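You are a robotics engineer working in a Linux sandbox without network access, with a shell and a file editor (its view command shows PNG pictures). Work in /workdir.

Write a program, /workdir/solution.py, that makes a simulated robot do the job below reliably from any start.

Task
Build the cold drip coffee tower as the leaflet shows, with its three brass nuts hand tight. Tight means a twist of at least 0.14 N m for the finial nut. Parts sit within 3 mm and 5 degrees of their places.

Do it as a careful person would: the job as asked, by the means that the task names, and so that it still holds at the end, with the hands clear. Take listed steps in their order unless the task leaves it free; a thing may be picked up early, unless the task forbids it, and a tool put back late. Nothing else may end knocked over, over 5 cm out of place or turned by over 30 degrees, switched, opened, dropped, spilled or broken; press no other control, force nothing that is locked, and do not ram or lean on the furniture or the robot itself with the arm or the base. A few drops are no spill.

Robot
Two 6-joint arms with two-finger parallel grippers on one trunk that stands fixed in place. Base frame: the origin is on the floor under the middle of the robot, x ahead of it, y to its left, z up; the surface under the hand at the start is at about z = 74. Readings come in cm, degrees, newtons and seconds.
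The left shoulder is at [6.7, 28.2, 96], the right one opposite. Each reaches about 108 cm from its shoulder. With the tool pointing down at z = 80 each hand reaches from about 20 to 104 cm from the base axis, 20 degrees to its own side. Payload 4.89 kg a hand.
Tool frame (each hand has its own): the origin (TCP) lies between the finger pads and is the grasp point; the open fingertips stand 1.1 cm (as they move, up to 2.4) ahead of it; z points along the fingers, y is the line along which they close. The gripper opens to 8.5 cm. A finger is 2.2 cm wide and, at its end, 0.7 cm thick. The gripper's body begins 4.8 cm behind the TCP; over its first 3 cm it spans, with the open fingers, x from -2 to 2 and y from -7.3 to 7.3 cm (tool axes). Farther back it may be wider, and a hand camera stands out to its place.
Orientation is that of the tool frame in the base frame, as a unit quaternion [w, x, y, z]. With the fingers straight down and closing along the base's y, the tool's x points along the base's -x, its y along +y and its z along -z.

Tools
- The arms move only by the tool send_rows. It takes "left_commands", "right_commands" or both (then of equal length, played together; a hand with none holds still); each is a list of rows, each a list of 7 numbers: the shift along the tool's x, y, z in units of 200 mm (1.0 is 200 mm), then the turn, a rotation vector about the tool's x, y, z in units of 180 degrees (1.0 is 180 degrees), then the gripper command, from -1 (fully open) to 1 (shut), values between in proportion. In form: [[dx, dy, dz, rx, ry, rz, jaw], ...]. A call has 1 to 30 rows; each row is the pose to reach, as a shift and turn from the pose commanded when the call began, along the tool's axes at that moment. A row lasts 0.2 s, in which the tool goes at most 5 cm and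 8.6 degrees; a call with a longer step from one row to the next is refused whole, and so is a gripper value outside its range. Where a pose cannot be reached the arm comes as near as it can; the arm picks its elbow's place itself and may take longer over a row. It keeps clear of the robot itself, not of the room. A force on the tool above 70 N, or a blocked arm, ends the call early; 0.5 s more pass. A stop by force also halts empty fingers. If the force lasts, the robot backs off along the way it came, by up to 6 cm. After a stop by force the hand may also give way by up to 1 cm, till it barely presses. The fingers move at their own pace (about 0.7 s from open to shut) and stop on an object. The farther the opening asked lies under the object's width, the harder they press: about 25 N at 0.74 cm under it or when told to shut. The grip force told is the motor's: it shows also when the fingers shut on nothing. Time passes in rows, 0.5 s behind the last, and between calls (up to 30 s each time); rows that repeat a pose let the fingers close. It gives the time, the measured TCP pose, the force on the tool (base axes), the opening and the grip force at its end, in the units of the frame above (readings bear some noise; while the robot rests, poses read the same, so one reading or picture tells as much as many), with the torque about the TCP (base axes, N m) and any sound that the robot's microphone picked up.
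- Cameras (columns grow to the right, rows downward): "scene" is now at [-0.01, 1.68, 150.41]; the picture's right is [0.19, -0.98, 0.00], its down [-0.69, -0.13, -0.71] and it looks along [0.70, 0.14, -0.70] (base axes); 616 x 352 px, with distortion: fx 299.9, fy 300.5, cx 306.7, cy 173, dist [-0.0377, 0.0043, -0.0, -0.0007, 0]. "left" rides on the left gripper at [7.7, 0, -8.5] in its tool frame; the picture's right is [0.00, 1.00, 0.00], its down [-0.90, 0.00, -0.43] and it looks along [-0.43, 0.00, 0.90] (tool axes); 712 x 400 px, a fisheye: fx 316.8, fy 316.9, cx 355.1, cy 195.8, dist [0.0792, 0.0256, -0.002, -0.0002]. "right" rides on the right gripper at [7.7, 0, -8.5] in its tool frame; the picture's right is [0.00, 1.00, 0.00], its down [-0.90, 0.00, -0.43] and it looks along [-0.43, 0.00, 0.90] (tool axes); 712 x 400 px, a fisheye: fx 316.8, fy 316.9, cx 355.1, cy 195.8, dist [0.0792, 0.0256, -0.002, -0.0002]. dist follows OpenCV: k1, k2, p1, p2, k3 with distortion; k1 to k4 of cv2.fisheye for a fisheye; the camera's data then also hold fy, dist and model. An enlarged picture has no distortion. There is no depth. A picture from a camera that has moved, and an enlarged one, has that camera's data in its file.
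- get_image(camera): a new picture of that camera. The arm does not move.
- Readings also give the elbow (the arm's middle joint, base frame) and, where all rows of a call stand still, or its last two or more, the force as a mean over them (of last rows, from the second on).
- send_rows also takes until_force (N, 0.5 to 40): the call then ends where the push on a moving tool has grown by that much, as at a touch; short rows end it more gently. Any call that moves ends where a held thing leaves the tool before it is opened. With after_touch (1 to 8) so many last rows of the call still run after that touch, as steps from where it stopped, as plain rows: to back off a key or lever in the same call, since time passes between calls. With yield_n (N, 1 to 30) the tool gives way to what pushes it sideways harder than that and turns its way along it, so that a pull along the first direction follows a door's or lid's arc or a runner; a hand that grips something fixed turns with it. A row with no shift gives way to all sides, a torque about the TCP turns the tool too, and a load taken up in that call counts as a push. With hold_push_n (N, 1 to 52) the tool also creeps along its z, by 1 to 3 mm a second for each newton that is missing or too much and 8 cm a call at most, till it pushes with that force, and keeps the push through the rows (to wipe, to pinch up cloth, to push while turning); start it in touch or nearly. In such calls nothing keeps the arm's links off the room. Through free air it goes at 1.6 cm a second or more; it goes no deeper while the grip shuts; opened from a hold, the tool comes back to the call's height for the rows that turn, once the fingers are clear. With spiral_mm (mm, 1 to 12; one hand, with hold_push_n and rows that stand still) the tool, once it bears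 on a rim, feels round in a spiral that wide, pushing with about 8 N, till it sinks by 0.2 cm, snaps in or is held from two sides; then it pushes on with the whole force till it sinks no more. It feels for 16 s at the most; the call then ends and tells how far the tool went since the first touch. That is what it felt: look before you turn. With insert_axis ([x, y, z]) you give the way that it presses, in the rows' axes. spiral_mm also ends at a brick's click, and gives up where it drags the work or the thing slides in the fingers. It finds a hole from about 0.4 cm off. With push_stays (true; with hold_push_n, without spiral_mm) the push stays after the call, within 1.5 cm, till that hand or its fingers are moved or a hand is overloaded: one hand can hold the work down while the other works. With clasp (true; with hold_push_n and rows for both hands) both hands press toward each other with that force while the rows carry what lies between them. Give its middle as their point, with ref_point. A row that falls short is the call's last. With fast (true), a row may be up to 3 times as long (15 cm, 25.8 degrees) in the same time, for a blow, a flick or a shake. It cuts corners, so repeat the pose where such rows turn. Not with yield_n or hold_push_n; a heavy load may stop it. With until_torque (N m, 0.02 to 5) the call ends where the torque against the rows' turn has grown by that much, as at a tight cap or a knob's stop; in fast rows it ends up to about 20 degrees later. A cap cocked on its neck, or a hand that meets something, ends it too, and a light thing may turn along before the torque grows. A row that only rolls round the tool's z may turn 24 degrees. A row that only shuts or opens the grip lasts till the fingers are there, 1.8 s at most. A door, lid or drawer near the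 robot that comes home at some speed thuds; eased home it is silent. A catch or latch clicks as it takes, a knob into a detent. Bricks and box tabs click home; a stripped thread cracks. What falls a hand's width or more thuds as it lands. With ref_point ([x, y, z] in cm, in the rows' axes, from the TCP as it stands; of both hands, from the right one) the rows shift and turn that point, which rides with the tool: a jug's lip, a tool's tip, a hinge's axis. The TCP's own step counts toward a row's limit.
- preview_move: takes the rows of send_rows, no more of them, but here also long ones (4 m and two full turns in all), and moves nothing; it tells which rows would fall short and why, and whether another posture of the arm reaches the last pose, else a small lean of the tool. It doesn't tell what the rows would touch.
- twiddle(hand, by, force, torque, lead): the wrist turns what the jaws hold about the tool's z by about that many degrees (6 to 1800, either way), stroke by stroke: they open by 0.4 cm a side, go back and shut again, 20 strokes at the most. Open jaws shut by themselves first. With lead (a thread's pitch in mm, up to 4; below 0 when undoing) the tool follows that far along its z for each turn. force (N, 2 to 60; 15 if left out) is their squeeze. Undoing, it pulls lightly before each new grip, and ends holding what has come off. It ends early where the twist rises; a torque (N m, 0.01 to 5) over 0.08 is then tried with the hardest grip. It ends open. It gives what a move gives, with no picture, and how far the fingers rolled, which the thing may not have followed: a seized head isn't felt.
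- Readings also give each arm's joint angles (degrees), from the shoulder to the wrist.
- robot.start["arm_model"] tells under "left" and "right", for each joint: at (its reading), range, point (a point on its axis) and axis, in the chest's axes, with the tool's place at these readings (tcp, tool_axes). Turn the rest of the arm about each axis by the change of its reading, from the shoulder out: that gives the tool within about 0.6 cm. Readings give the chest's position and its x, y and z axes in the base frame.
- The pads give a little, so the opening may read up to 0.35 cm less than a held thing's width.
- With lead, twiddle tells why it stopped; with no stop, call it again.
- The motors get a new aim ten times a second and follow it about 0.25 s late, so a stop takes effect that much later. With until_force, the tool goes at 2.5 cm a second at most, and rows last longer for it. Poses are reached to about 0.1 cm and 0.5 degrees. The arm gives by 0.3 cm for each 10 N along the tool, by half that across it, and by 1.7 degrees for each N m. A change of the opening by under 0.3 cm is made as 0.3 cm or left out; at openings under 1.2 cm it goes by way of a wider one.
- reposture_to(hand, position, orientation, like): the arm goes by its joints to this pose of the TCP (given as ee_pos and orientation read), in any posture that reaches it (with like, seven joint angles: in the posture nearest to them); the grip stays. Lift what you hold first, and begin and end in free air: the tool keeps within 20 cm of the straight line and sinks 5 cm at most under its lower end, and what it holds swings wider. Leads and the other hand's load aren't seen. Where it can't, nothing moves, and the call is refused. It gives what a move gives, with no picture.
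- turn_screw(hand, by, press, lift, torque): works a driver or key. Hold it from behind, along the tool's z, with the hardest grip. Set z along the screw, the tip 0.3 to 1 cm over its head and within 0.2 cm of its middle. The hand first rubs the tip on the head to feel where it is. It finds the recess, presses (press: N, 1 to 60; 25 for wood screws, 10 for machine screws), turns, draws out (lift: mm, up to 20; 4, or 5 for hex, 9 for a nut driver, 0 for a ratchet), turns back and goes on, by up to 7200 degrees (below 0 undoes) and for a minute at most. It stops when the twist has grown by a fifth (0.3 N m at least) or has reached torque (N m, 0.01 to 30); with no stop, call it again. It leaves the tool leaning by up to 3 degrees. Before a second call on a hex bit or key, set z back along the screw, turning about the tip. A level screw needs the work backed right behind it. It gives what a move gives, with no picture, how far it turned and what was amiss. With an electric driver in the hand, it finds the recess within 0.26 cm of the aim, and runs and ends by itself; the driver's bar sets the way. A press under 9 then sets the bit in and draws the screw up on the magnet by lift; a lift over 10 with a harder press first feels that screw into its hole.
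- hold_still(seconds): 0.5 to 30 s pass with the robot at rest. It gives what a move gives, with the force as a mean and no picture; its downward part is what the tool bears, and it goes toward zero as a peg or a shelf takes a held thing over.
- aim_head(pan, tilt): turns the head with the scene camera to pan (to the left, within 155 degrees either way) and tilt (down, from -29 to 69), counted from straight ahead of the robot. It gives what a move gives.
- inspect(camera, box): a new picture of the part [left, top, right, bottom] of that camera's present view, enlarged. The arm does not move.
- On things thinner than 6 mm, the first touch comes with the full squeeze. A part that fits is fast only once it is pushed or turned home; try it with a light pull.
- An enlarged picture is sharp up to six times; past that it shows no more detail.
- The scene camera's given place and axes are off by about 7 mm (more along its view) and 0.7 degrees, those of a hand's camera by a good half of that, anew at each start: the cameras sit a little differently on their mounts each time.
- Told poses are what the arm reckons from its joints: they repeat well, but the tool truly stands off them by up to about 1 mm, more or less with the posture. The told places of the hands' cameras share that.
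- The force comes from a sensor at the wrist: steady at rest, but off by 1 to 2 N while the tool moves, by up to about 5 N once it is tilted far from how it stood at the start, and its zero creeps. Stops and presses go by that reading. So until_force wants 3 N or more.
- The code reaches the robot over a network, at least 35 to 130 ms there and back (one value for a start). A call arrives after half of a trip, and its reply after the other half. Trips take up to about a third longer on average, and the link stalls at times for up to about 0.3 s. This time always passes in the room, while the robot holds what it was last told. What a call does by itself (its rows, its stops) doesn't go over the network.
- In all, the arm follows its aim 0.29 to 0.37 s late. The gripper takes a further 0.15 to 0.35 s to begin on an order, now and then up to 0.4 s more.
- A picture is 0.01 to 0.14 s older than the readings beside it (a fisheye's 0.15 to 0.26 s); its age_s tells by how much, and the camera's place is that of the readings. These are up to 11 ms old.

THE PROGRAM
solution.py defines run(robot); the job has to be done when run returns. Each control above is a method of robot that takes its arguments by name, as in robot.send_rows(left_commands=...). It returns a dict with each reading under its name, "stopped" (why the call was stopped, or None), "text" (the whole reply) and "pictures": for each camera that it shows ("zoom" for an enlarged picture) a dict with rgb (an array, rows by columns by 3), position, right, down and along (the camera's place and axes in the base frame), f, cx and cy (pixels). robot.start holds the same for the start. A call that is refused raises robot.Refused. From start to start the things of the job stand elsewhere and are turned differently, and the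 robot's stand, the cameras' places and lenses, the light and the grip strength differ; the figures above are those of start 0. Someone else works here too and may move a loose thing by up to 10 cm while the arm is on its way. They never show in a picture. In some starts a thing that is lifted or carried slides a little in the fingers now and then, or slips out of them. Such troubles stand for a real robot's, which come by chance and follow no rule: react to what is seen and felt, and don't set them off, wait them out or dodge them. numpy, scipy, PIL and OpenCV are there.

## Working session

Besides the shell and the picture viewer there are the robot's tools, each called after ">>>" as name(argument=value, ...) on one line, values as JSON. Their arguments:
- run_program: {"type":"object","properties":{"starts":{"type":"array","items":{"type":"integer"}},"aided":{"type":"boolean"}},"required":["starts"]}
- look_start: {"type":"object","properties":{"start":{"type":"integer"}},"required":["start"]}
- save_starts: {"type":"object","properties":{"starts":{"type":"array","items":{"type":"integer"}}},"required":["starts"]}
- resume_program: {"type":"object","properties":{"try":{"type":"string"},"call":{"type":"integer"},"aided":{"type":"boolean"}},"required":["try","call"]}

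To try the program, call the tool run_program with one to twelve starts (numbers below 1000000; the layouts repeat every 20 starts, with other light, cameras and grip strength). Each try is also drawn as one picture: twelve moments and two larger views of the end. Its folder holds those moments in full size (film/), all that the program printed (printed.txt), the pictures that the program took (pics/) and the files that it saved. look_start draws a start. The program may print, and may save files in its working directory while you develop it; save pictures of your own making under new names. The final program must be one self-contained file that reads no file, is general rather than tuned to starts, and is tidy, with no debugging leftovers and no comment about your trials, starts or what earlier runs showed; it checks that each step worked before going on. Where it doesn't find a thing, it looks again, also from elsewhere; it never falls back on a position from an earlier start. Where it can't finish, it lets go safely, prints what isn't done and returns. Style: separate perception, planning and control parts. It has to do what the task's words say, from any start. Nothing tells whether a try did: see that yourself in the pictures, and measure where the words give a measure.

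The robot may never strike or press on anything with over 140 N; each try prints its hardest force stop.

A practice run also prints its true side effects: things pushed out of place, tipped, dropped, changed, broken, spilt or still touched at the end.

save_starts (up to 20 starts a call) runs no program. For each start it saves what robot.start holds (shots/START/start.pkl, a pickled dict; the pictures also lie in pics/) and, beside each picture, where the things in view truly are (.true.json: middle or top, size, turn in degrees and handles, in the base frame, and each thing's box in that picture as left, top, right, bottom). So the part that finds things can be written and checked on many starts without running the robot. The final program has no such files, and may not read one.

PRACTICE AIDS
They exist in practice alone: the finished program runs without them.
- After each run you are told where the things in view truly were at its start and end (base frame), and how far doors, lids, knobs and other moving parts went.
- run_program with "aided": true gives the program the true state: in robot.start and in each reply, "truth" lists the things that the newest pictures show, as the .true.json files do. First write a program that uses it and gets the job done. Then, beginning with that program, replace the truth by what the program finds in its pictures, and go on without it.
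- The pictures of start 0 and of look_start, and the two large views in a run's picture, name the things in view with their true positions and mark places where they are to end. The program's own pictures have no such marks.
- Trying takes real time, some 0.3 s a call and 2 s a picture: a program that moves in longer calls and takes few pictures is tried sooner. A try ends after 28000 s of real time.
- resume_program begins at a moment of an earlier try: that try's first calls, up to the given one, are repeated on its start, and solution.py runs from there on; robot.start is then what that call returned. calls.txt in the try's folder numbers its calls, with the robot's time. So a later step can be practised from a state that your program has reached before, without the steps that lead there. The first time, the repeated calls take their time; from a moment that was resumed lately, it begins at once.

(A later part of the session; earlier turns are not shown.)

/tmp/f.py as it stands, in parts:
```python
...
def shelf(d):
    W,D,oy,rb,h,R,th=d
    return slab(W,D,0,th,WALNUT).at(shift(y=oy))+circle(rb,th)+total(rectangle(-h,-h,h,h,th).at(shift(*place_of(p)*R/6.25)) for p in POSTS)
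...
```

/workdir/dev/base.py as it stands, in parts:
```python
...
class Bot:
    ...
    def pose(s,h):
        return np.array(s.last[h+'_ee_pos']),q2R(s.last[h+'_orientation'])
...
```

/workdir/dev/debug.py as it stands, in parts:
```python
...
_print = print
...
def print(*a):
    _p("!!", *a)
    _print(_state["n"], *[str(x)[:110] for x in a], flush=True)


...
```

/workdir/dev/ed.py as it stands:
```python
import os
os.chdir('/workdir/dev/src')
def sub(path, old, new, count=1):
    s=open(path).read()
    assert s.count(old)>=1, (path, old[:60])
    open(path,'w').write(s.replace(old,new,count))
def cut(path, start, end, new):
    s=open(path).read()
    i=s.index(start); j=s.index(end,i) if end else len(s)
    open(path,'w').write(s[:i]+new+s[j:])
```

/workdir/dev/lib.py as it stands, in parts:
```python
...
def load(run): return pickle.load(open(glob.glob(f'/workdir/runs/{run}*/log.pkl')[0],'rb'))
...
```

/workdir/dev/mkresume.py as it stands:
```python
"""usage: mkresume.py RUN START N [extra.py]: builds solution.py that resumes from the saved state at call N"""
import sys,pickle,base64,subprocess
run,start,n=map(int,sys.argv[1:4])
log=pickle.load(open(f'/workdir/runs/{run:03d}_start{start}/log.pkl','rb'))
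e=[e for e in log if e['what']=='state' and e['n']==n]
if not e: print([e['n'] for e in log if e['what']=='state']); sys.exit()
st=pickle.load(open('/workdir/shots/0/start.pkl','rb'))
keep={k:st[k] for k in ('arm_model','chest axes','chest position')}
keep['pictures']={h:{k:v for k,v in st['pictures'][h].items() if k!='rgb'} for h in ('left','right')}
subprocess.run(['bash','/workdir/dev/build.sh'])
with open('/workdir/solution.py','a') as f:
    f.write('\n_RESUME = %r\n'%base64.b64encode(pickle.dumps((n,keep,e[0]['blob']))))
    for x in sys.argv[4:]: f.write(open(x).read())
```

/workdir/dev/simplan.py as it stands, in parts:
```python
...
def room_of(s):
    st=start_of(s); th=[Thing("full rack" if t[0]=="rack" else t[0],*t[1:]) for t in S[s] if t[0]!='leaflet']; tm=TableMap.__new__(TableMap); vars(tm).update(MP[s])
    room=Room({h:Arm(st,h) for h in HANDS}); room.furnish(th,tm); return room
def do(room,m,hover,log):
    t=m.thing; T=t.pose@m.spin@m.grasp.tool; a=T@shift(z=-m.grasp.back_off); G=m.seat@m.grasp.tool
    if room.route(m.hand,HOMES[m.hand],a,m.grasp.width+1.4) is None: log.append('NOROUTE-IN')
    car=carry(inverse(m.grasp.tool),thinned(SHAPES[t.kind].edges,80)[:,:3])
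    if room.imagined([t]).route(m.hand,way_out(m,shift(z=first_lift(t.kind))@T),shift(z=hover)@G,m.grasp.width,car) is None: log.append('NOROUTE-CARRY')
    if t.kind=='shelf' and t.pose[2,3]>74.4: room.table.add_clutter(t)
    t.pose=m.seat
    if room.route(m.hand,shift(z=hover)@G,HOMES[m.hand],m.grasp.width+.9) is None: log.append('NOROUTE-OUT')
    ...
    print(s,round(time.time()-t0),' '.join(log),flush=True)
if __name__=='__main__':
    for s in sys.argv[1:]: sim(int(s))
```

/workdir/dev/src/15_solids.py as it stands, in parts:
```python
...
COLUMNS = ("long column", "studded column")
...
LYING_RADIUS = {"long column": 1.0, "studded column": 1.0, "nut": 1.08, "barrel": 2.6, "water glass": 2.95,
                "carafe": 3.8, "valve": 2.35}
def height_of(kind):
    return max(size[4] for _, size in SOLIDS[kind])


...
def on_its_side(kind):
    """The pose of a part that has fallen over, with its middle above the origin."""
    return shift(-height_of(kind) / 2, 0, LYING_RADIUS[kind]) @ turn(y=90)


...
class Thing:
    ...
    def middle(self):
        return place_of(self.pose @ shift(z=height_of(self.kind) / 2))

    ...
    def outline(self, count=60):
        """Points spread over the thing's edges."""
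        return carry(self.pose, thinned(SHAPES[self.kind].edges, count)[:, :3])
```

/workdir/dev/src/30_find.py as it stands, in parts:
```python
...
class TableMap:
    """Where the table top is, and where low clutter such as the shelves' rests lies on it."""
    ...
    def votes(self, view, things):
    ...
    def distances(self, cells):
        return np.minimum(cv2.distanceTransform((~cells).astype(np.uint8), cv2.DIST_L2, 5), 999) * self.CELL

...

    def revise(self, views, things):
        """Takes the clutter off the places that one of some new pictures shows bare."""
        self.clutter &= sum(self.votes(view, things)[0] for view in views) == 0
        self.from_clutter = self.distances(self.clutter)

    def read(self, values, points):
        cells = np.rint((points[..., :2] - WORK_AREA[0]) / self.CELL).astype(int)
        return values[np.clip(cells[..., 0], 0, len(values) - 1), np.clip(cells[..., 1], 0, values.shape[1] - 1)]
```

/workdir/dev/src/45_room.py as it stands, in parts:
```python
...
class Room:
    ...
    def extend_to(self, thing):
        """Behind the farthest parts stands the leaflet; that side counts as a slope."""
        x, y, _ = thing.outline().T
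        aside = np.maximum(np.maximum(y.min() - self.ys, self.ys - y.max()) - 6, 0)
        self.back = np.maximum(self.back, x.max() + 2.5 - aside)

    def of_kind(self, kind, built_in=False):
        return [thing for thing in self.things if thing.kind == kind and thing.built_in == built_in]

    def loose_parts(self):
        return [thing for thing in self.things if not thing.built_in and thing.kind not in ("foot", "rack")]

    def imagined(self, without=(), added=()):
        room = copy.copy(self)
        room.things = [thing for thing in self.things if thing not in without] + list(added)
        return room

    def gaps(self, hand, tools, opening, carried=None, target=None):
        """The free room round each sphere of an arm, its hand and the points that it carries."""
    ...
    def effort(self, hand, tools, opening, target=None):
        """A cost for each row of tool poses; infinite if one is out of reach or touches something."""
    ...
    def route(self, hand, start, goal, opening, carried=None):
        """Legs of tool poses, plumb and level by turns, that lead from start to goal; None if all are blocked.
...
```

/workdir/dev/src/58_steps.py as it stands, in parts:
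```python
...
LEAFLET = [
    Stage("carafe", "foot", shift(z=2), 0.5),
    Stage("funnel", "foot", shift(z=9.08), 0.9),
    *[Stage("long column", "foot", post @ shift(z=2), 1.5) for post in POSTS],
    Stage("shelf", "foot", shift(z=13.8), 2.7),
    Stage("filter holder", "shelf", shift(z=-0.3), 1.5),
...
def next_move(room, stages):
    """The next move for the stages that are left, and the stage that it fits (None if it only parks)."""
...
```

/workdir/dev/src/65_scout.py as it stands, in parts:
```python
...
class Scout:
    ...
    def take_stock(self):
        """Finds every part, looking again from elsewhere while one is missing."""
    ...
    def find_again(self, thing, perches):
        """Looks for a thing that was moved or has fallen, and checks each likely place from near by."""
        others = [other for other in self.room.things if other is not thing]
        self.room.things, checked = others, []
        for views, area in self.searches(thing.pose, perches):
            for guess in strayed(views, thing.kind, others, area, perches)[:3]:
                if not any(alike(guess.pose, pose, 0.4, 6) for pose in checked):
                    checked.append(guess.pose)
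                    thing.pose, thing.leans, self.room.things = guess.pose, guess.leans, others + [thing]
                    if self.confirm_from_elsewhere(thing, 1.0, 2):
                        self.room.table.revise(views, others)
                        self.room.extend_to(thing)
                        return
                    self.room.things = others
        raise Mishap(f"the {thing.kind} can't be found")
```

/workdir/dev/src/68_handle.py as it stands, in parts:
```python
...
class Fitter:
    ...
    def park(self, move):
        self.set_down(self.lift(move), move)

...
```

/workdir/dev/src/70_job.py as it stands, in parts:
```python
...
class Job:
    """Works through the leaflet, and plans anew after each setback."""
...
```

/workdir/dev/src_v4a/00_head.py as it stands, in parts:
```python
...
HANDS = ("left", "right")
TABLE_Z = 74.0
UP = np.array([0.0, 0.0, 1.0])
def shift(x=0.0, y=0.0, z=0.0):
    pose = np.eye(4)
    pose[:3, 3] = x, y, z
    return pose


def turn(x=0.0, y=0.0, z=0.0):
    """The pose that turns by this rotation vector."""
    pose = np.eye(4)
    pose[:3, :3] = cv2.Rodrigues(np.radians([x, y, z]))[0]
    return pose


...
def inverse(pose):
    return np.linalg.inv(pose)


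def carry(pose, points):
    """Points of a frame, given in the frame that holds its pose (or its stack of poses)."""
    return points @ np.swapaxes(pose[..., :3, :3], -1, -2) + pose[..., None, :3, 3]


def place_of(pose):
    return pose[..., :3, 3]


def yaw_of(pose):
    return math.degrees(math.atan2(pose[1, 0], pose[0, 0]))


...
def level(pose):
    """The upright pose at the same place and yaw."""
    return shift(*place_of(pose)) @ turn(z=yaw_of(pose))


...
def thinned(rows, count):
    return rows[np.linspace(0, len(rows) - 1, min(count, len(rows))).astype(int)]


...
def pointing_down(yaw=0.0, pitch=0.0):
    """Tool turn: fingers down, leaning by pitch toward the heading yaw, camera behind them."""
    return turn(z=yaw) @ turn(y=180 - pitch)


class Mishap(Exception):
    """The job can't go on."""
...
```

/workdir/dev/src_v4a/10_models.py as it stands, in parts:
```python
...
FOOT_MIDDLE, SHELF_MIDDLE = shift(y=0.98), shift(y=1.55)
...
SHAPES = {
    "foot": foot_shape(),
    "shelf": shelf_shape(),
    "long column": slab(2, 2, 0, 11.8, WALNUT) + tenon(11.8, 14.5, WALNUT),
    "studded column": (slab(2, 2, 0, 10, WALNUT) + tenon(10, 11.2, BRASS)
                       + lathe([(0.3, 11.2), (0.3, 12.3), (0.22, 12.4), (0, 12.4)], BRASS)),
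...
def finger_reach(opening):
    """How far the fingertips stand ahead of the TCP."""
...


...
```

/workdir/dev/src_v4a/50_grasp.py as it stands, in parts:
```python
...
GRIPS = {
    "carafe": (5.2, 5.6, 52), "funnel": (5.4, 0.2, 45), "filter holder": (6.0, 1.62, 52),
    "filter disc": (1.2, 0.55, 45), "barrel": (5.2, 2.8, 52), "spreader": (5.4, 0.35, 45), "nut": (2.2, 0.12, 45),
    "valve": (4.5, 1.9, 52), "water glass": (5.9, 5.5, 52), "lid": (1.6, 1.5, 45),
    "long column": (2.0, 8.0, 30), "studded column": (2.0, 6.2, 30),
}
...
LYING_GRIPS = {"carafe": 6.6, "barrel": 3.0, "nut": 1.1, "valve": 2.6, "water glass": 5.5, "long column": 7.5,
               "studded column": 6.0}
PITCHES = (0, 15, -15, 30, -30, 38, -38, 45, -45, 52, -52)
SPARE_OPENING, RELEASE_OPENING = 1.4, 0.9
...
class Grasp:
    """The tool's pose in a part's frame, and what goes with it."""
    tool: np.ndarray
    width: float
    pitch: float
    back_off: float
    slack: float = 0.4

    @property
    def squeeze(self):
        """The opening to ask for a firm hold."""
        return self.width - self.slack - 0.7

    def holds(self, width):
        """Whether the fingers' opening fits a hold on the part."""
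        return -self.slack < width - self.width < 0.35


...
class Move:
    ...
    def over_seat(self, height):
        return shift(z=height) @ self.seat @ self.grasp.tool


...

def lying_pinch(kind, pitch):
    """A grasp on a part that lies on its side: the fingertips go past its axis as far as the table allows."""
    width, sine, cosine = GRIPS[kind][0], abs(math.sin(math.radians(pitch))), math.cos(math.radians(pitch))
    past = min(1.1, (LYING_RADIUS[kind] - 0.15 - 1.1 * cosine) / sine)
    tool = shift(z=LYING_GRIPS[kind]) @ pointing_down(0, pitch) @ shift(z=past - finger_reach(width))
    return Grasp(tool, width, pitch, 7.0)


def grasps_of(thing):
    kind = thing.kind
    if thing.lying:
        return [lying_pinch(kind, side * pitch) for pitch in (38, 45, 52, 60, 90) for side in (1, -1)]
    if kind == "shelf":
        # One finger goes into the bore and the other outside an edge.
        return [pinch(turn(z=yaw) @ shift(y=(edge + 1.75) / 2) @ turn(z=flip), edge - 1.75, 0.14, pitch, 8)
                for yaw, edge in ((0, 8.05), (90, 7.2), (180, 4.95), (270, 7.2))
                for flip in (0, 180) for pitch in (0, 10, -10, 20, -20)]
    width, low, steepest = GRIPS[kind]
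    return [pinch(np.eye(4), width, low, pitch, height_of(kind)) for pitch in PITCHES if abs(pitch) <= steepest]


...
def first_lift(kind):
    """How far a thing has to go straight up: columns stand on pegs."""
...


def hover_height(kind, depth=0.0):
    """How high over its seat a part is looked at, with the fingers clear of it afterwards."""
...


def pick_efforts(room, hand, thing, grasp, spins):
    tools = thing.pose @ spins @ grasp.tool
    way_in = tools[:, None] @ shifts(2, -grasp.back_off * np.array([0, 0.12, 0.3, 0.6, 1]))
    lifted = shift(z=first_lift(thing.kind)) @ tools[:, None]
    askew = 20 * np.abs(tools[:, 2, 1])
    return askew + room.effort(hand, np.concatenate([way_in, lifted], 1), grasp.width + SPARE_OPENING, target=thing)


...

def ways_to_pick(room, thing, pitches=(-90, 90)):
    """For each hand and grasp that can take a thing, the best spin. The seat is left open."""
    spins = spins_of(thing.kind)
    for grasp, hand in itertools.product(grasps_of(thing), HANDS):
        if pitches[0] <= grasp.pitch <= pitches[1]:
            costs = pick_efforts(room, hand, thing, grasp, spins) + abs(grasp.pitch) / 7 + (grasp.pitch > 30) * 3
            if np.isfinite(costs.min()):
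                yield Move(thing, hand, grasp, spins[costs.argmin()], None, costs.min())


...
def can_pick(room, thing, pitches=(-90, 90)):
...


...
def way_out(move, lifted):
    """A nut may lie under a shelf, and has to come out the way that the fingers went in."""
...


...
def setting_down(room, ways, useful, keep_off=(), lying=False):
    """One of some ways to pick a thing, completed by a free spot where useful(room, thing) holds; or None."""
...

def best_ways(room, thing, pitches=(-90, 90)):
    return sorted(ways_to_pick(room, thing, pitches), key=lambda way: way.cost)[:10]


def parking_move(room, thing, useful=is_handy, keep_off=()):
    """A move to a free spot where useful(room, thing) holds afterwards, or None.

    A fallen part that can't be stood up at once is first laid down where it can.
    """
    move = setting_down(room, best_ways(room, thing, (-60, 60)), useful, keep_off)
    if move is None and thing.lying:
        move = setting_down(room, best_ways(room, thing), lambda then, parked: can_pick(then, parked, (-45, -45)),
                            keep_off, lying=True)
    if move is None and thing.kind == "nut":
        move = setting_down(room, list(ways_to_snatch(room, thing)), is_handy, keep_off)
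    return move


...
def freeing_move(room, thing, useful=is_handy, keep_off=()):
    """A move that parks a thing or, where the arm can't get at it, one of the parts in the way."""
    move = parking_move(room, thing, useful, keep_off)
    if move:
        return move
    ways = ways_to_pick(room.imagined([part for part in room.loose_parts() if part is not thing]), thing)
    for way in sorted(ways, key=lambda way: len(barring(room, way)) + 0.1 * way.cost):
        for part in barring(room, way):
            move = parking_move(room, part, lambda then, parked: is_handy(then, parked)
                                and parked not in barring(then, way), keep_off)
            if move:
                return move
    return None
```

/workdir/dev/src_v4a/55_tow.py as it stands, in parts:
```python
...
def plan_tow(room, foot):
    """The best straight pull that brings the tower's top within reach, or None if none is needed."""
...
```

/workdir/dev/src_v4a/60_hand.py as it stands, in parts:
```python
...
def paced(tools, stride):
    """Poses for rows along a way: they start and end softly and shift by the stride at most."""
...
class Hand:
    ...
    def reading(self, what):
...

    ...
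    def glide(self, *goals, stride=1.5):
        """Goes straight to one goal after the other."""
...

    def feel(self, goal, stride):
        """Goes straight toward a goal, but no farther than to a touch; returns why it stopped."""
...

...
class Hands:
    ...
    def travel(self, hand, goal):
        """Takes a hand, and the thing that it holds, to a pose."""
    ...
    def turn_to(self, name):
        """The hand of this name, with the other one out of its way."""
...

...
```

View /tmp/o.png

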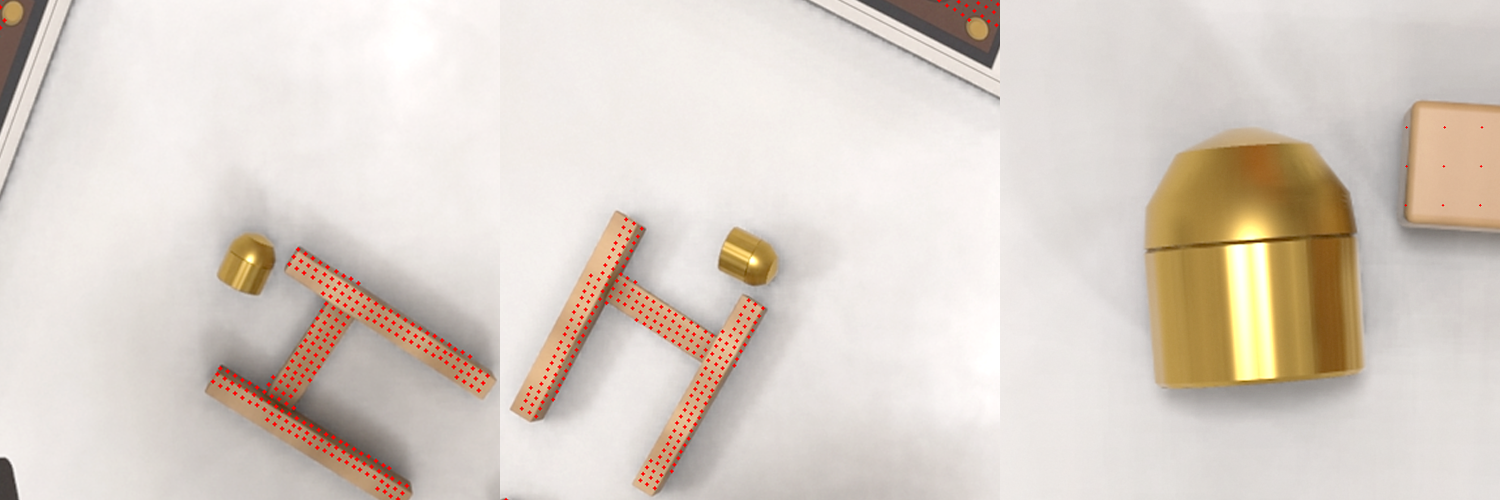

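```bash
cd /workdir; cat > /tmp/e.py <<'EOF'
exec(open('/workdir/dev/ed.py').read())
cut('30_find.py','''    def revise(self''','''    def read(self''','''    def revise(self, views, things, found):
        """Brings the clutter up to date round a thing that was found; a place is bare if one picture shows it so."""
        plain, wooden = (sum(self.votes(view, masked)[row] for view in views)
                         for row, masked in enumerate((things, things + [found])))
        self.clutter = (self.clutter | (wooden > 1)) & (plain == 0)
        self.from_clutter = self.distances(self.clutter)

''')
sub('65_scout.py','revise(views, others)','revise(views, others, thing)')
EOF
python /tmp/e.py
cat > dev/mc.py <<'EOF'
"""offline: drop or move the part under way, and see whether the planner still fits it.  mc.py SEED COUNT layouts..."""
exec(open('/workdir/dev/simplan.py').read().split("if __name__")[0])
import os
def rest_cells(tm,shelf):
    p=carry(inverse(level(shelf.pose)@SHELF_MIDDLE),tm.points); x,y=np.abs(p[...,0]),np.abs(p[...,1])
    return (y<5.4)&(np.abs(x-3.7)<0.65)|(x<3.7)&(y<0.65)
def states(s):
    f=f'/tmp/mc_states_{s}.pkl'
    if os.path.exists(f): return pickle.load(open(f,'rb'))
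    room=room_of(s); foot=room.of_kind('foot')[0]; log=[]; out=[]
    for t in room.of_kind('shelf'): room.table.clutter|=rest_cells(room.table,t)
    room.table.from_clutter=room.table.distances(room.table.clutter); add=TableMap.add_clutter; TableMap.add_clutter=lambda *a:None
    for it in range(20):
        tow=plan_tow(room,foot)
        if tow is None: break
        if tow.in_the_way:
            m=freeing_move(room,tow.in_the_way[0],keep_off=tow.path); do(room,m,hover_height(m.thing.kind),log)
        else: foot.pose=tow.path[min(10,len(tow.path)-1)]
    foot.built_in=True; stages=list(LEAFLET)
    while stages:
        m,st=next_move(room,stages); hover=st.hover if st else hover_height(m.thing.kind); t=m.thing
        car=carry(inverse(m.grasp.tool),thinned(SHAPES[t.kind].edges,80)[:,:3]); lifted=shift(z=first_lift(t.kind))@m.taking
        legs=room.imagined([t]).route(m.hand,lifted,m.over_seat(hover),m.grasp.width,car)
        rows=np.array([m.taking,lifted]+[p for leg in legs for p in paced(leg,4)])@inverse(m.grasp.tool)
        out.append(pickle.dumps((room,[LEAFLET.index(x) for x in stages],room.things.index(t),rows)))
        do(room,m,hover,log)
        if st: m.thing.built_in=True; stages=[x for x in stages if x is not st]
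    pickle.dump(out,open(f,'wb')); return out
def clear_of(room,t):
    pts=np.r_[t.outline(150),carry(t.pose,thinned(SHAPES[t.kind].faces,80)[:,:3])]
    g=min(min(o.gaps(pts).min(),t.gaps(o.outline(200)).min()) for o in room.things if o is not t)
    low=pts[pts[:,2]<TABLE_Z+1.4]
    return min(g,room.table.read(room.table.from_clutter,low).min()-0.25 if len(low) else 9,room.table.read(room.table.inside,pts).min()-0.5)
def trial(s,rng):
    st=states(s); k=rng.integers(len(st)); room,idx,i,rows=pickle.loads(st[k]); stages=[LEAFLET[j] for j in idx]; t=room.things[i]
    mode='move' if rng.random()<0.3 and t.kind not in COLUMNS else 'drop'; start=t.pose
    for it in range(300):
        if mode=='move':
            a=rng.uniform(0,7); t.pose=shift(*(rng.uniform(4,10)*np.array([np.cos(a),np.sin(a)])))@start
            if t.kind=='shelf': t.pose=shift(*t.pose[:2,3],TABLE_Z)@turn(z=yaw_of(t.pose))
            if clear_of(room,t)>1.5 and t.pose[0,3]<108: break
        else:
            p=place_of(rows[rng.integers(len(rows))]); lying=t.kind in LYING_RADIUS and rng.random()<(0.9 if t.kind in (*COLUMNS,'nut') else 0.5)
            d=rng.normal(0,1+0.12*(p[2]-74)+0.03*it,2)
            t.pose=shift(p[0]+d[0],p[1]+d[1],TABLE_Z)@turn(z=rng.uniform(0,360))@(on_its_side(t.kind) if lying else np.eye(4))
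            if clear_of(room,t)>0:
                if lying and t.kind not in COLUMNS:
                    way=np.cross(t.pose[:3,2],UP)*rng.choice([-1,1])*0.15
                    for _ in range(int(rng.exponential(6)/0.15)):
                        old=t.pose; t.pose=shift(*way)@t.pose
                        if clear_of(room,t)<0 or t.middle[0]>104: t.pose=old; break
                break
    else: return
    room.extend_to(t); at=t.middle.round(1); gap=clear_of(room,t); ly=t.lying; blob=pickle.dumps((room,idx,i)); log=[]; t0=time.time()
    near=min((o for o in room.things if o is not t),key=lambda o:o.gaps(t.outline()).min())
    res='ok'
    try:
        for it in range(12):
            m,stg=next_move(room,stages); ts=m.thing; do(room,m,stg.hover if stg else hover_height(ts.kind),[])
            log.append(f'{ts.kind[:4] if stg else ts.kind[:5].upper()}:{m.hand[0]}{m.grasp.pitch or ""}')
            if stg: ts.built_in=True; stages=[x for x in stages if x is not stg]
            if t.built_in: break
        else: res='LOOP'
    except Mishap as e: res='FAIL'
    name=f'{s}_{k}_{rng.integers(9999)}'
    if res!='ok': open(f'/tmp/mc_fail_{name}.pkl','wb').write(blob)
    print(res,name,mode,t.kind,'lying'*ly,at,f'gap {gap:.1f} {near.kind if near.gaps(Thing(t.kind,pickle.loads(blob)[0].things[i].pose).outline()).min()<gap+0.8 else "-"} t={time.time()-t0:.0f}',*log,flush=True)
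TableMap.add_clutter=lambda *a:None
if __name__=='__main__':
    rng=np.random.default_rng(int(sys.argv[1]))
    for s in sys.argv[3:]:
        for _ in range(int(sys.argv[2])): trial(int(s),rng)
EOF
export OMP_NUM_THREADS=1 OPENBLAS_NUM_THREADS=1
(timeout 560 python dev/mc.py 1 15 0 1 2 3 4 5 6 7 8 9 > /tmp/mc1.txt 2>&1 &) ; timeout 560 python dev/mc.py 2 15 10 11 12 13 14 15 16 17 18 19 > /tmp/mc2.txt 2>&1; sleep 5; cat /tmp/mc1.txt /tmp/mc2.txt | cut -d' ' -f1 | sort | uniq -c; grep -hv "^ok" /tmp/mc1.txt /tmp/mc2.txt | cut -c1-170
```

```text
     18 
      7 FAIL
      1 Mishap:
      2 Traceback
      1 TypeError:
     64 ok
Traceback (most recent call last):
  File "/workdir/dev/mc.py", line 72, in <module>
    for _ in range(int(sys.argv[2])): trial(int(s),rng)
                                      ~~~~~^^^^^^^^^^^^
  File "/workdir/dev/mc.py", line 35, in trial
    st=states(s); k=rng.integers(len(st)); room,idx,i,rows=pickle.loads(st[k]); stages=[LEAFLET[j] for j in idx]; t=room.things[i]
  File "/workdir/dev/mc.py", line 21, in states
    m,st=next_move(room,stages); hover=st.hover if st else hover_height(m.thing.kind); t=m.thing
         ~~~~~~~~~^^^^^^^^^^^^^
  File "/workdir/dev/src/58_steps.py", line 91, in next_move
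    raise Mishap(f"no arm finds a way to fit the {stages[0].kind}")
Mishap: no arm finds a way to fit the shelf
FAIL 10_11_3183 drop barrel lying [111.8 -17.2  76.6] gap 1.9 - t=0
FAIL 10_3_5570 drop long column lying [ 81.5 -14.4  75. ] gap 1.1 spreader t=1 long:r
FAIL 11_4_4724 drop long column lying [83.9  4.7 75. ] gap 0.2 foot t=0
FAIL 11_4_7955 drop long column lying [ 87.4 -14.   75. ] gap 0.0 rack t=0
FAIL 12_3_3064 drop long column lying [80.5 -0.2 75. ] gap 0.0 foot t=1 long:r15
FAIL 14_12_8045 drop studded column lying [74.9 24.7 75. ] gap 0.6 foot t=1
FAIL 14_11_7248 drop studded column lying [84.1  7.8 75. ] gap 1.2 foot t=1 stud:l15
Traceback (most recent call last):
  File "/workdir/dev/mc.py", line 72, in <module>
    for _ in range(int(sys.argv[2])): trial(int(s),rng)
                                      ~~~~~^^^^^^^^^^^^
  File "/workdir/dev/mc.py", line 35, in trial
    st=states(s); k=rng.integers(len(st)); room,idx,i,rows=pickle.loads(st[k]); stages=[LEAFLET[j] for j in idx]; t=room.things[i]
  File "/workdir/dev/mc.py", line 24, in states
    rows=np.array([m.taking,lifted]+[p for leg in legs for p in paced(leg,4)])@inverse(m.grasp.tool)
                                                  ^^^^
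TypeError: 'NoneType' object is not iterable
```

```bash
cd /workdir; python - <<'EOF'
p='dev/mc.py'; s=open(p).read()
s=s.replace("""    for t in room.of_kind('shelf'): room.table.clutter|=rest_cells(room.table,t)
    room.table.from_clutter=room.table.distances(room.table.clutter); add=TableMap.add_clutter; TableMap.add_clutter=lambda *a:None
""","")
s=s.replace("legs=room.imagined([t]).route(m.hand,lifted,","legs=room.imagined([t]).route(m.hand,way_out(m,lifted),")
s=s.replace("for leg in legs for","for leg in legs or [] for")
s=s.replace("TableMap.add_clutter=lambda *a:None\n","""def _add(tm,t):
    tm.clutter|=rest_cells(tm,t); tm.from_clutter=tm.distances(tm.clutter)
TableMap.add_clutter=_add
""")
s=s.replace("    mode='move' if","    if t.kind=='shelf' and t.pose[2,3]>74.4: _add(room.table,t)\n    mode='move' if")
open(p,'w').write(s)
EOF
rm -f /tmp/mc_states_* /tmp/mc_fail_*
export OMP_NUM_THREADS=1 OPENBLAS_NUM_THREADS=1
(timeout 570 python dev/mc.py 1 20 0 1 2 3 4 5 6 7 8 9 > /tmp/mc1.txt 2>&1 &) ; timeout 570 python dev/mc.py 2 20 10 11 12 13 14 15 16 17 18 19 > /tmp/mc2.txt 2>&1; sleep 5; cat /tmp/mc1.txt /tmp/mc2.txt | cut -d' ' -f1,3 | sort | uniq -c; grep -hv "^ok" /tmp/mc1.txt /tmp/mc2.txt | cut -c1-150
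```

```text
     43 FAIL drop
      2 LOOP drop
    255 ok drop
     66 ok move
FAIL 1_4_8798 drop long column lying [75.6 11.7 75. ] gap 0.3 foot t=1
FAIL 2_3_5161 drop long column lying [ 88.6 -22.7  75. ] gap 0.3 rack t=1 long:r15
FAIL 2_15_8243 drop nut lying [73.1 30.2 75.1] gap 0.2 - t=2 nut:l30
FAIL 3_12_2854 drop studded column lying [ 69.4 -21.3  75. ] gap 0.2 valve t=1
FAIL 4_2_1194 drop long column lying [73.9  3.1 75. ] gap 0.1 lid t=2 long:r long:r
FAIL 4_18_6573 drop water glass lying [93.6 15.5 77. ] gap 11.8 foot t=1
FAIL 4_18_8906 drop water glass lying [100.4  18.1  77. ] gap 12.3 - t=0
FAIL 5_12_8998 drop studded column lying [ 77.5 -13.5  75. ] gap 0.2 nut t=8
FAIL 6_4_5813 drop long column lying [86.  -0.2 75. ] gap 0.4 foot t=0
FAIL 6_3_357 drop long column lying [84.1 -5.8 75. ] gap 3.2 rack t=1 long:r
FAIL 6_4_3748 drop long column lying [90.5 -0.6 75. ] gap 1.6 foot t=1
FAIL 7_11_9030 drop studded column lying [75.7 -5.  75. ] gap 0.4 nut t=1 stud:r15
FAIL 7_12_6391 drop studded column lying [77.3 -4.3 75. ] gap 0.5 rack t=2 NUT:r15
FAIL 7_2_2205 drop long column lying [ 89.2 -24.5  75. ] gap 0.2 spreader t=2 long:r long:r15
FAIL 8_3_3961 drop long column lying [ 76.2 -23.1  75. ] gap 1.1 rack t=1 long:r
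LOOP 8_5_2564 drop shelf  [83.5  6.3 74.6] gap 2.4 foot t=7 shel:l filt:l filt:r15 barr:r STUDD:r STUDD:r STUDD:r WATER:r30 SPREA:r-45 spre:r stud:r s
FAIL 8_15_6764 drop studded column lying [ 88.4 -11.1  75. ] gap 0.6 foot t=3 stud:r stud:r
FAIL 8_11_4097 drop studded column lying [ 76.4 -39.7  75. ] gap 0.1 rack t=4 WATER:r30 SPREA:r-45 spre:l15 stud:r stud:r
FAIL 8_4_6418 drop long column lying [ 84.1 -13.7  75. ] gap 0.4 foot t=0
FAIL 10_11_3183 drop barrel lying [111.8 -17.2  76.6] gap 1.9 - t=0
FAIL 10_16_9203 drop studded column lying [85.9 -9.2 75. ] gap 2.6 foot t=0
LOOP 10_5_9410 drop shelf  [95.4  6.7 74.6] gap 0.7 - t=8 shel:l filt:l filt:r15 STUDD:r STUDD:r STUDD:r BARRE:r-52 barr:r spre:r stud:r stud:r stud:r
FAIL 11_18_9060 drop water glass lying [94.2  2.9 77. ] gap 7.8 - t=0
FAIL 11_3_1811 drop long column lying [ 87.5 -13.2  75. ] gap 0.2 rack t=1 long:r
FAIL 11_12_3002 drop studded column lying [ 81.7 -12.7  75. ] gap 0.9 rack t=0
FAIL 11_8_482 drop barrel lying [ 98.4 -10.1  76.6] gap 2.7 water glass t=0
FAIL 12_10_6833 drop studded column lying [ 83.3 -30.   75. ] gap 1.4 rack t=2 stud:r stud:r
FAIL 13_11_4053 drop studded column lying [82.3  9.3 75. ] gap 0.3 water glass t=1 stud:r15
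FAIL 13_12_6875 drop studded column lying [85.6 24.6 75. ] gap 3.5 foot t=0
FAIL 13_8_8420 drop barrel lying [ 91.4 -12.9  76.6] gap 0.3 rack t=1
FAIL 14_16_8283 drop nut lying [77.7  6.3 75.1] gap 0.2 foot t=2
FAIL 15_12_4370 drop studded column lying [84.7 -0.7 75. ] gap 0.4 nut t=0
FAIL 15_10_1308 drop studded column lying [75.5 -1.2 75. ] gap 0.4 foot t=2 stud:r stud:r15
FAIL 15_4_3142 drop long column lying [77.  20.2 75. ] gap 1.3 foot t=0
FAIL 15_4_7772 drop long column lying [ 94.  -12.6  75. ] gap 0.2 rack t=0
FAIL 16_12_4884 drop studded column lying [84.5 12.  75. ] gap 0.6 foot t=0
FAIL 16_4_6832 drop long column lying [ 88.1 -11.3  75. ] gap 0.2 lid t=0
FAIL 18_12_4680 drop studded column lying [87.3 -0.3 75. ] gap 1.4 foot t=0
FAIL 18_4_5094 drop long column lying [ 78.4 -18.5  75. ] gap 0.3 rack t=1
FAIL 18_4_7926 drop long column lying [ 86.2 -19.2  75. ] gap 1.1 foot t=1
FAIL 19_10_4399 drop studded column lying [ 81.3 -13.5  75. ] gap 0.5 rack t=2 stud:r stud:r
FAIL 19_12_4520 drop studded column lying [ 83.7 -10.5  75. ] gap 3.7 valve t=1
FAIL 19_10_7015 drop studded column lying [79.3 -7.2 75. ] gap 1.2 foot t=1 stud:r stud:r
FAIL 19_10_8253 drop studded column lying [88.4 -6.1 75. ] gap 1.4 valve t=2 stud:r stud:r
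FAIL 19_4_997 drop long column lying [ 89.9 -29.   75. ] gap 0.2 rack t=0
```

```bash
cd /workdir; cp -r dev/src dev/src_v4b; cat > /tmp/e.py <<'EOF'
exec(open('/workdir/dev/ed.py').read())
sub('50_grasp.py','''    slack: float = 0.4

    @property
    def squeeze''','''    slack: float = 0.4
    spare: float = SPARE_OPENING

    @property
    def gape(self):
        """The opening with which the fingers go in."""
        return self.width + self.spare

    @property
    def squeeze''')
cut('50_grasp.py','def lying_pinch','def grasps_of','''def lying_pinch(kind, pitch, along, low=0.15):
    """A grasp on a part that lies on its side: the fingertips go past its axis, but stay so high over the table."""
    width, sine, cosine = GRIPS[kind][0], abs(math.sin(math.radians(pitch))), math.cos(math.radians(pitch))
    past = min(1.1, (LYING_RADIUS[kind] - low - 1.1 * cosine) / sine)
    return Grasp(shift(z=along) @ pointing_down(0, pitch) @ shift(z=past - finger_reach(width)), width, pitch, 7.0)


def cramped_grasps(thing):
    """Grasps for a part that lies close to other things: anywhere along it, and with the fingers barely open."""
    first, last = LYING_SPANS[thing.kind]
    alongs, lows = np.linspace(first, last, 1 + math.ceil((last - first) / 2.5)), (0.15, 1.2)[:1 + (thing.kind in COLUMNS)]
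    return [replace(lying_pinch(thing.kind, side * pitch, along, low), spare=0.6)
            for along in alongs for low in lows for pitch in (25, 45, 65, 90) for side in (1, -1)]


''')
sub('50_grasp.py','''        return [lying_pinch(kind, side * pitch) for pitch in (38, 45, 52, 60, 90) for side in (1, -1)]''','''        return [lying_pinch(kind, side * pitch, LYING_GRIPS[kind])
                for pitch in (38, 45, 52, 60, 90) for side in (1, -1)]''')
sub('50_grasp.py','''PITCHES = (''','''LYING_SPANS = {"carafe": (6.6, 6.6), "barrel": (1.5, 4.3), "nut": (0.4, 1.1), "valve": (2.6, 2.6),
               "water glass": (4.0, 8.0), "long column": (0.5, 11.3), "studded column": (0.5, 9.5)}
PITCHES = (''')
sub('50_grasp.py','''grasp.width + SPARE_OPENING, target=thing)''','''grasp.gape, target=thing)''')
sub('50_grasp.py','''def ways_to_pick(room, thing, pitches=(-90, 90)):''','''def ways_to_pick(room, thing, pitches=(-90, 90), grasps=grasps_of):''')
sub('50_grasp.py','''itertools.product(grasps_of(thing), HANDS)''','''itertools.product(grasps(thing), HANDS)''')
sub('50_grasp.py','''def best_ways(room, thing, pitches=(-90, 90)):
    return sorted(ways_to_pick(room, thing, pitches), key=lambda way: way.cost)[:10]''','''def best_ways(room, thing, pitches=(-90, 90), grasps=grasps_of):
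    return sorted(ways_to_pick(room, thing, pitches, grasps), key=lambda way: way.cost)[:10]''')
sub('50_grasp.py','''    if move is None and thing.lying:
        move = setting_down(room, best_ways(room, thing), lambda then, parked: can_pick(then, parked, (-45, -45)),
                            keep_off, lying=True)
''','''    for grasps in (grasps_of, cramped_grasps) * thing.lying:
        move = move or setting_down(room, best_ways(room, thing, grasps=grasps),
                                    lambda then, parked: can_pick(then, parked, (-45, -45)), keep_off, lying=True)
''')
sub('50_grasp.py','''    ways = ways_to_pick(room.imagined([part for part in room.loose_parts() if part is not thing]), thing)
''','''    bare = room.imagined([part for part in room.loose_parts() if part is not thing])
    ways = best_ways(bare, thing, count=99) or thing.lying and best_ways(bare, thing, grasps=cramped_grasps, count=99) or []
''')
sub('50_grasp.py','''grasps=grasps_of):
    return sorted(ways_to_pick(room, thing, pitches, grasps), key=lambda way: way.cost)[:10]''','''grasps=grasps_of, count=10):
    return sorted(ways_to_pick(room, thing, pitches, grasps), key=lambda way: way.cost)[:count]''')
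EOF
python /tmp/e.py
cat > dev/mcre.py <<'EOF'
"""replays the saved failures of mc.py"""
exec(open('/workdir/dev/mc.py').read().split("if __name__")[0])
for f in sorted(glob.glob('/tmp/mc_fail_*'))[int(sys.argv[1])::2]:
    room,idx,i=pickle.load(open(f,'rb')); stages=[LEAFLET[j] for j in idx]; t=room.things[i]; log=[]; t0=time.time(); at=t.middle.round(1); gap=clear_of(room,t)
    near=min((o for o in room.things if o is not t),key=lambda o:o.gaps(t.outline()).min())
    if t.kind=='shelf': continue
    res='ok'
    try:
        for it in range(12):
            m,stg=next_move(room,stages); ts=m.thing; do(room,m,stg.hover if stg else hover_height(ts.kind),[])
            log.append(f'{ts.kind[:4] if stg else ts.kind[:5].upper()}:{m.hand[0]}{m.grasp.pitch or ""}{"D"*(m.grasp.width==0)}')
            if stg: ts.built_in=True; stages=[x for x in stages if x is not stg]
            if t.built_in: break
        else: res='LOOP'
    except Mishap as e: res='FAIL'
    print(res,f[13:-4],t.kind,at,f'gap {gap:.1f} {near.kind} t={time.time()-t0:.0f}',*log,flush=True)
EOF
export OMP_NUM_THREADS=1 OPENBLAS_NUM_THREADS=1
(timeout 570 python dev/mcre.py 0 > /tmp/mc1.txt 2>&1 &) ; timeout 570 python dev/mcre.py 1 > /tmp/mc2.txt 2>&1; sleep 20;  cat /tmp/mc1.txt /tmp/mc2.txt | cut -d' ' -f1 | sort | uniq -c; grep -hv "^ok" /tmp/mc1.txt /tmp/mc2.txt | cut -c1-150
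```

```text
     12 
      2 SyntaxError:
      2 Traceback
Traceback (most recent call last):
  File "/workdir/dev/mcre.py", line 2, in <module>
    exec(open('/workdir/dev/mc.py').read().split("if __name__")[0])
    ~~~~^^^^^^^^^^^^^^^^^^^^^^^^^^^^^^^^^^^^^^^^^^^^^^^^^^^^^^^^^^^
  File "<string>", line 2
    exec(open('/workdir/dev/simplan.py').read().split("
                                                      ^
SyntaxError: unterminated string literal (detected at line 2)
Traceback (most recent call last):
  File "/workdir/dev/mcre.py", line 2, in <module>
    exec(open('/workdir/dev/mc.py').read().split("if __name__")[0])
    ~~~~^^^^^^^^^^^^^^^^^^^^^^^^^^^^^^^^^^^^^^^^^^^^^^^^^^^^^^^^^^^
  File "<string>", line 2
    exec(open('/workdir/dev/simplan.py').read().split("
                                                      ^
SyntaxError: unterminated string literal (detected at line 2)
```

```bash
cd /workdir; sed -i "s|open('/workdir/dev/mc.py').read().split(\"if __name__\")\[0\]|open('/workdir/dev/mc.py').read().rsplit(\"if __name__\",1)[0]|" dev/mcre.py
cat > dev/mcre.sh <<'EOF'
export OMP_NUM_THREADS=1 OPENBLAS_NUM_THREADS=1; cd /workdir
timeout 570 python dev/mcre.py 0 > /tmp/mc1.txt 2>&1 & timeout 570 python dev/mcre.py 1 > /tmp/mc2.txt 2>&1; wait
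cat /tmp/mc1.txt /tmp/mc2.txt | cut -d' ' -f1 | sort | uniq -c; grep -hv "^ok" /tmp/mc1.txt /tmp/mc2.txt | cut -c1-150
EOF
bash dev/mcre.sh
```

```text
     19 FAIL
      1 LOOP
     25 ok
FAIL 10_11_3183 barrel [111.8 -17.2  76.6] gap 1.9 nut t=0
FAIL 11_18_9060 water glass [94.2  2.9 77. ] gap 7.8 foot t=0
FAIL 11_8_482 barrel [ 98.4 -10.1  76.6] gap 2.7 water glass t=0
FAIL 15_10_1308 studded column [75.5 -1.2 75. ] gap 0.4 foot t=6 stud:r stud:r15
FAIL 16_12_4884 studded column [84.5 12.  75. ] gap 0.6 foot t=2
FAIL 18_12_4680 studded column [87.3 -0.3 75. ] gap 1.4 foot t=1
LOOP 8_11_4097 studded column [ 76.4 -39.7  75. ] gap 0.1 rack t=21 STUDD:r STUDD:r STUDD:r STUDD:r STUDD:r STUDD:r STUDD:r STUDD:r STUDD:r STUDD:r ST
FAIL 8_3_3961 long column [ 76.2 -23.1  75. ] gap 1.1 rack t=16 STUDD:r-30 LONG :r15 long:l
FAIL 10_16_9203 studded column [85.9 -9.2 75. ] gap 2.6 foot t=2
FAIL 14_16_8283 nut [77.7  6.3 75.1] gap 0.2 foot t=3
FAIL 15_12_4370 studded column [84.7 -0.7 75. ] gap 0.4 nut t=1
FAIL 15_4_7772 long column [ 94.  -12.6  75. ] gap 0.2 rack t=1
FAIL 16_4_6832 long column [ 88.1 -11.3  75. ] gap 0.2 lid t=1
FAIL 19_4_997 long column [ 89.9 -29.   75. ] gap 0.2 rack t=5 WATER:r
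FAIL 2_15_8243 nut [73.1 30.2 75.1] gap 0.2 foot t=3 nut:l30
FAIL 4_18_8906 water glass [100.4  18.1  77. ] gap 12.3 foot t=0
FAIL 7_2_2205 long column [ 89.2 -24.5  75. ] gap 0.2 spreader t=20 LONG :r SPREA:r LONG :r long:r long:l
FAIL 8_15_6764 studded column [ 88.4 -11.1  75. ] gap 0.6 foot t=7 stud:r stud:r
FAIL 8_4_6418 long column [ 84.1 -13.7  75. ] gap 0.4 foot t=3 STUDD:r
FAIL 9_11_845 studded column [84.3  9.7 80.2] gap 0.8 foot t=1 stud:r15
```

```bash
cd /workdir; cat dev/src/40_arm.py; cat > /tmp/x_drag.py <<'EOF'

def _truth(hand,name):
    r=hand.robot.get_image(camera=hand.name); t=r["truth"]; t=t if isinstance(t,list) else t["things"]
    return [(x['centre'],x['yaw']) for x in t if name in x['name'] and x['centre'][2]<77.5]
def _dragtest(job,thing,name,way,pitch,yaw,along=0):
    room=job.room; rise=LYING_RADIUS[thing.kind] if thing.lying else height_of(thing.kind)/2
    top=thing.middle+rise*UP+along*thing.pose[:3,2]
    tool=shift(*top)@shift(z=1.1*math.sin(math.radians(pitch)))@pointing_down(yaw,pitch)@shift(z=-finger_reach(0))
    hn=min(HANDS,key=lambda h:room.effort(h,np.array([[shift(z=1)@tool,shift(z=6)@tool]]),0.0,target=thing)[0])
    hand=job.hands.turn_to(hn); hand.opening=0.0
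    job.hands.travel(hand,shift(z=6)@tool); a=_truth(hand,name)
    hand.glide(shift(z=1)@tool); hand.feel(shift(z=-0.6)@tool,0.15)
    hand.glide(shift(z=-0.1)@hand.tool); f0=hand.reading('contact_force')
    hand.glide(shift(*way)@hand.tool,stride=0.6); f1=hand.reading('contact_force')
    hand.glide(shift(z=6)@hand.tool); b=_truth(hand,name)
    _print("DRAG",thing.kind,way,pitch,f0,f1,a,b,flush=True)
    thing.pose=shift(*way)@thing.pose
    job.scout.find_again(thing,[])
    _print("   now",thing.middle,flush=True)
def _build(job):
    job.scout.take_stock(); room=job.room
    col=max(room.of_kind("long column"),key=lambda t:-t.pose[1,3])
    ways=[w for w in ways_to_pick(room,col,(30,30))]
    m=setting_down(room,ways,lambda *a:True,lying=True); job.fitter.park(m)
    ax=col.pose[:3,2]; side=np.cross(ax,UP)
    _dragtest(job,col,"long column",(3*side).round(1),0,0)
    _dragtest(job,col,"long column",(-3*side).round(1),45,0)
    _dragtest(job,col,"long column",(3*ax).round(1),45,0,3)
    _dragtest(job,col,"long column",(-3*side).round(1),25,40,-3)
    _dragtest(job,room.of_kind("lid")[0],"lid",np.array([-3,0,0]),30,0)
    nut=min(room.of_kind("nut"),key=lambda t:t.pose[1,3])
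    m=setting_down(room,list(ways_to_pick(room,nut,(45,45))),lambda *a:True,lying=True); job.fitter.park(m)
    ax=nut.pose[:3,2]; side=np.cross(ax,UP)
    _dragtest(job,nut,"nut",(3*side).round(1),45,0)
    ax=nut.pose[:3,2]
    _dragtest(job,nut,"nut",(3*ax).round(1),45,0)
    raise Mishap("enough")
Job.build=_build
EOF
python dev/mkresume.py 29 37 122 /tmp/x_drag.py
```

```text
# ======================================================================================
# Planning
# ======================================================================================

class Arm:
    """One arm with its elbow up. Its angles are heading, lean, elbow, wrist pitch, swing and roll."""

    UPPER, FORE, OFFSET, WRIST, HAND = 42.5, 39.2, 13.33, 10.0, 24.2
    LOW = np.array([-75, -40, 9, -100, -65, -172])
    HIGH = np.array([75, 105, 150, 60, 65, 172])
    STEPS = np.array([1.5, 1.5, 2, 4, 4, 8])

    def __init__(self, start, hand):
        self.inward = -1 if hand == "left" else 1
        shoulder = np.array(start["arm_model"][hand]["point"][0]) @ np.array(start["chest axes"])
        self.base = shift(*(shoulder + start["chest position"]))

    def angles(self, tools):
        """The angles for tool poses; NaN where a pose is out of reach."""
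        wrist = place_of(tools) - self.HAND * tools[..., :3, 2] - place_of(self.base)
        with np.errstate(invalid="ignore"):
            out = np.sqrt(wrist[..., 0] ** 2 + wrist[..., 1] ** 2 - self.OFFSET ** 2)
            heading = np.arctan2(wrist[..., 1], wrist[..., 0]) - np.arctan2(self.inward * self.OFFSET, out)
            local = turns(2, -np.degrees(heading)) @ tools
            pitch = np.arctan2(-local[..., 0, 2], -local[..., 2, 2])
            swing = np.arcsin(np.clip(local[..., 1, 2], -1, 1))
            roll = np.arctan2(-local[..., 1, 0], local[..., 1, 1])
            x, z = out - self.WRIST * np.cos(pitch), wrist[..., 2] + self.WRIST * np.sin(pitch)
            elbow = np.arccos((x * x + z * z - self.UPPER ** 2 - self.FORE ** 2) / (2 * self.UPPER * self.FORE))
            lean = np.arctan2(x, z) - np.arctan2(self.FORE * np.sin(elbow), self.UPPER + self.FORE * np.cos(elbow))
        return np.degrees(np.stack([heading, lean, elbow, pitch, swing, roll], -1))

    def allows(self, angles):
        return ((angles >= self.LOW) & (angles <= self.HIGH)).all(-1)

    def joints(self, angles):
        """The places of the elbow and of the wrist's three joints."""
        heading, lean, elbow, pitch = np.moveaxis(np.radians(angles[..., :4]), -1, 0)
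        zero = np.zeros_like(heading)
        first = self.UPPER * np.stack([np.sin(lean), zero, np.cos(lean)], -1)
        second = first + self.FORE * np.stack([np.sin(lean + elbow), zero, np.cos(lean + elbow)], -1)
        third = second + [0, self.inward * self.OFFSET, 0]
        fourth = third + self.WRIST * np.stack([np.cos(pitch), zero, -np.sin(pitch)], -1)
        return carry(self.base @ turns(2, angles[..., 0]), np.stack([first, second, third, fourth], -2))

    def tools(self, angles):
        poses = (turns(2, angles[..., 0]) @ turns(1, angles[..., 3]) @ turns(0, angles[..., 4])
                 @ turns(2, angles[..., 5]) @ pointing_down())
        poses[..., :3, 3] = self.joints(angles)[..., 3, :] + self.HAND * poses[..., :3, 2]
        return poses

    def reaches(self, tools):
        return self.allows(self.angles(tools))

    def link_spheres(self, angles):
        """Spheres (x, y, z, radius) that fill the forearm and the wrist."""
        elbow, first, second, third = np.moveaxis(self.joints(angles), -2, 0)
        points = [elbow + (first - elbow) * share for share in (0.2, 0.4, 0.55, 0.7, 0.85, 1)]
        points = np.stack(points + [(first + second) / 2, second, third], -2)
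        radii = np.broadcast_to([4.6, 4.6, 4.6, 4.6, 4.6, 5.8, 4.6, 5.8, 5.8], points.shape[:-1])
        return np.concatenate([points, radii[..., None]], -1)

    def sweep(self, start, goal):
        """Tool poses, a finger's width apart, along the way on which every joint turns evenly."""
        first, last = self.angles(start), self.angles(goal)
        return self.tools(np.linspace(first, last, int(np.nan_to_num(np.abs(last - first) / self.STEPS).max()) + 2))

    def at_heights(self, tools, heights):
        """Each tool pose at each height, drawn toward the shoulder as far as that takes."""
        poses = np.repeat(tools[:, None], len(heights), 1)
        poses[..., 2, 3] = heights
        far = np.ones(poses.shape[:2], bool)
        for _ in range(60):
            far[far] = ~(self.angles(poses[far])[:, 2] >= self.LOW[2])
            poses[far, :2, 3] += 0.5 * unit((place_of(self.base) - place_of(poses[far]))[:, :2])
        return poses
2504 solution.py
```

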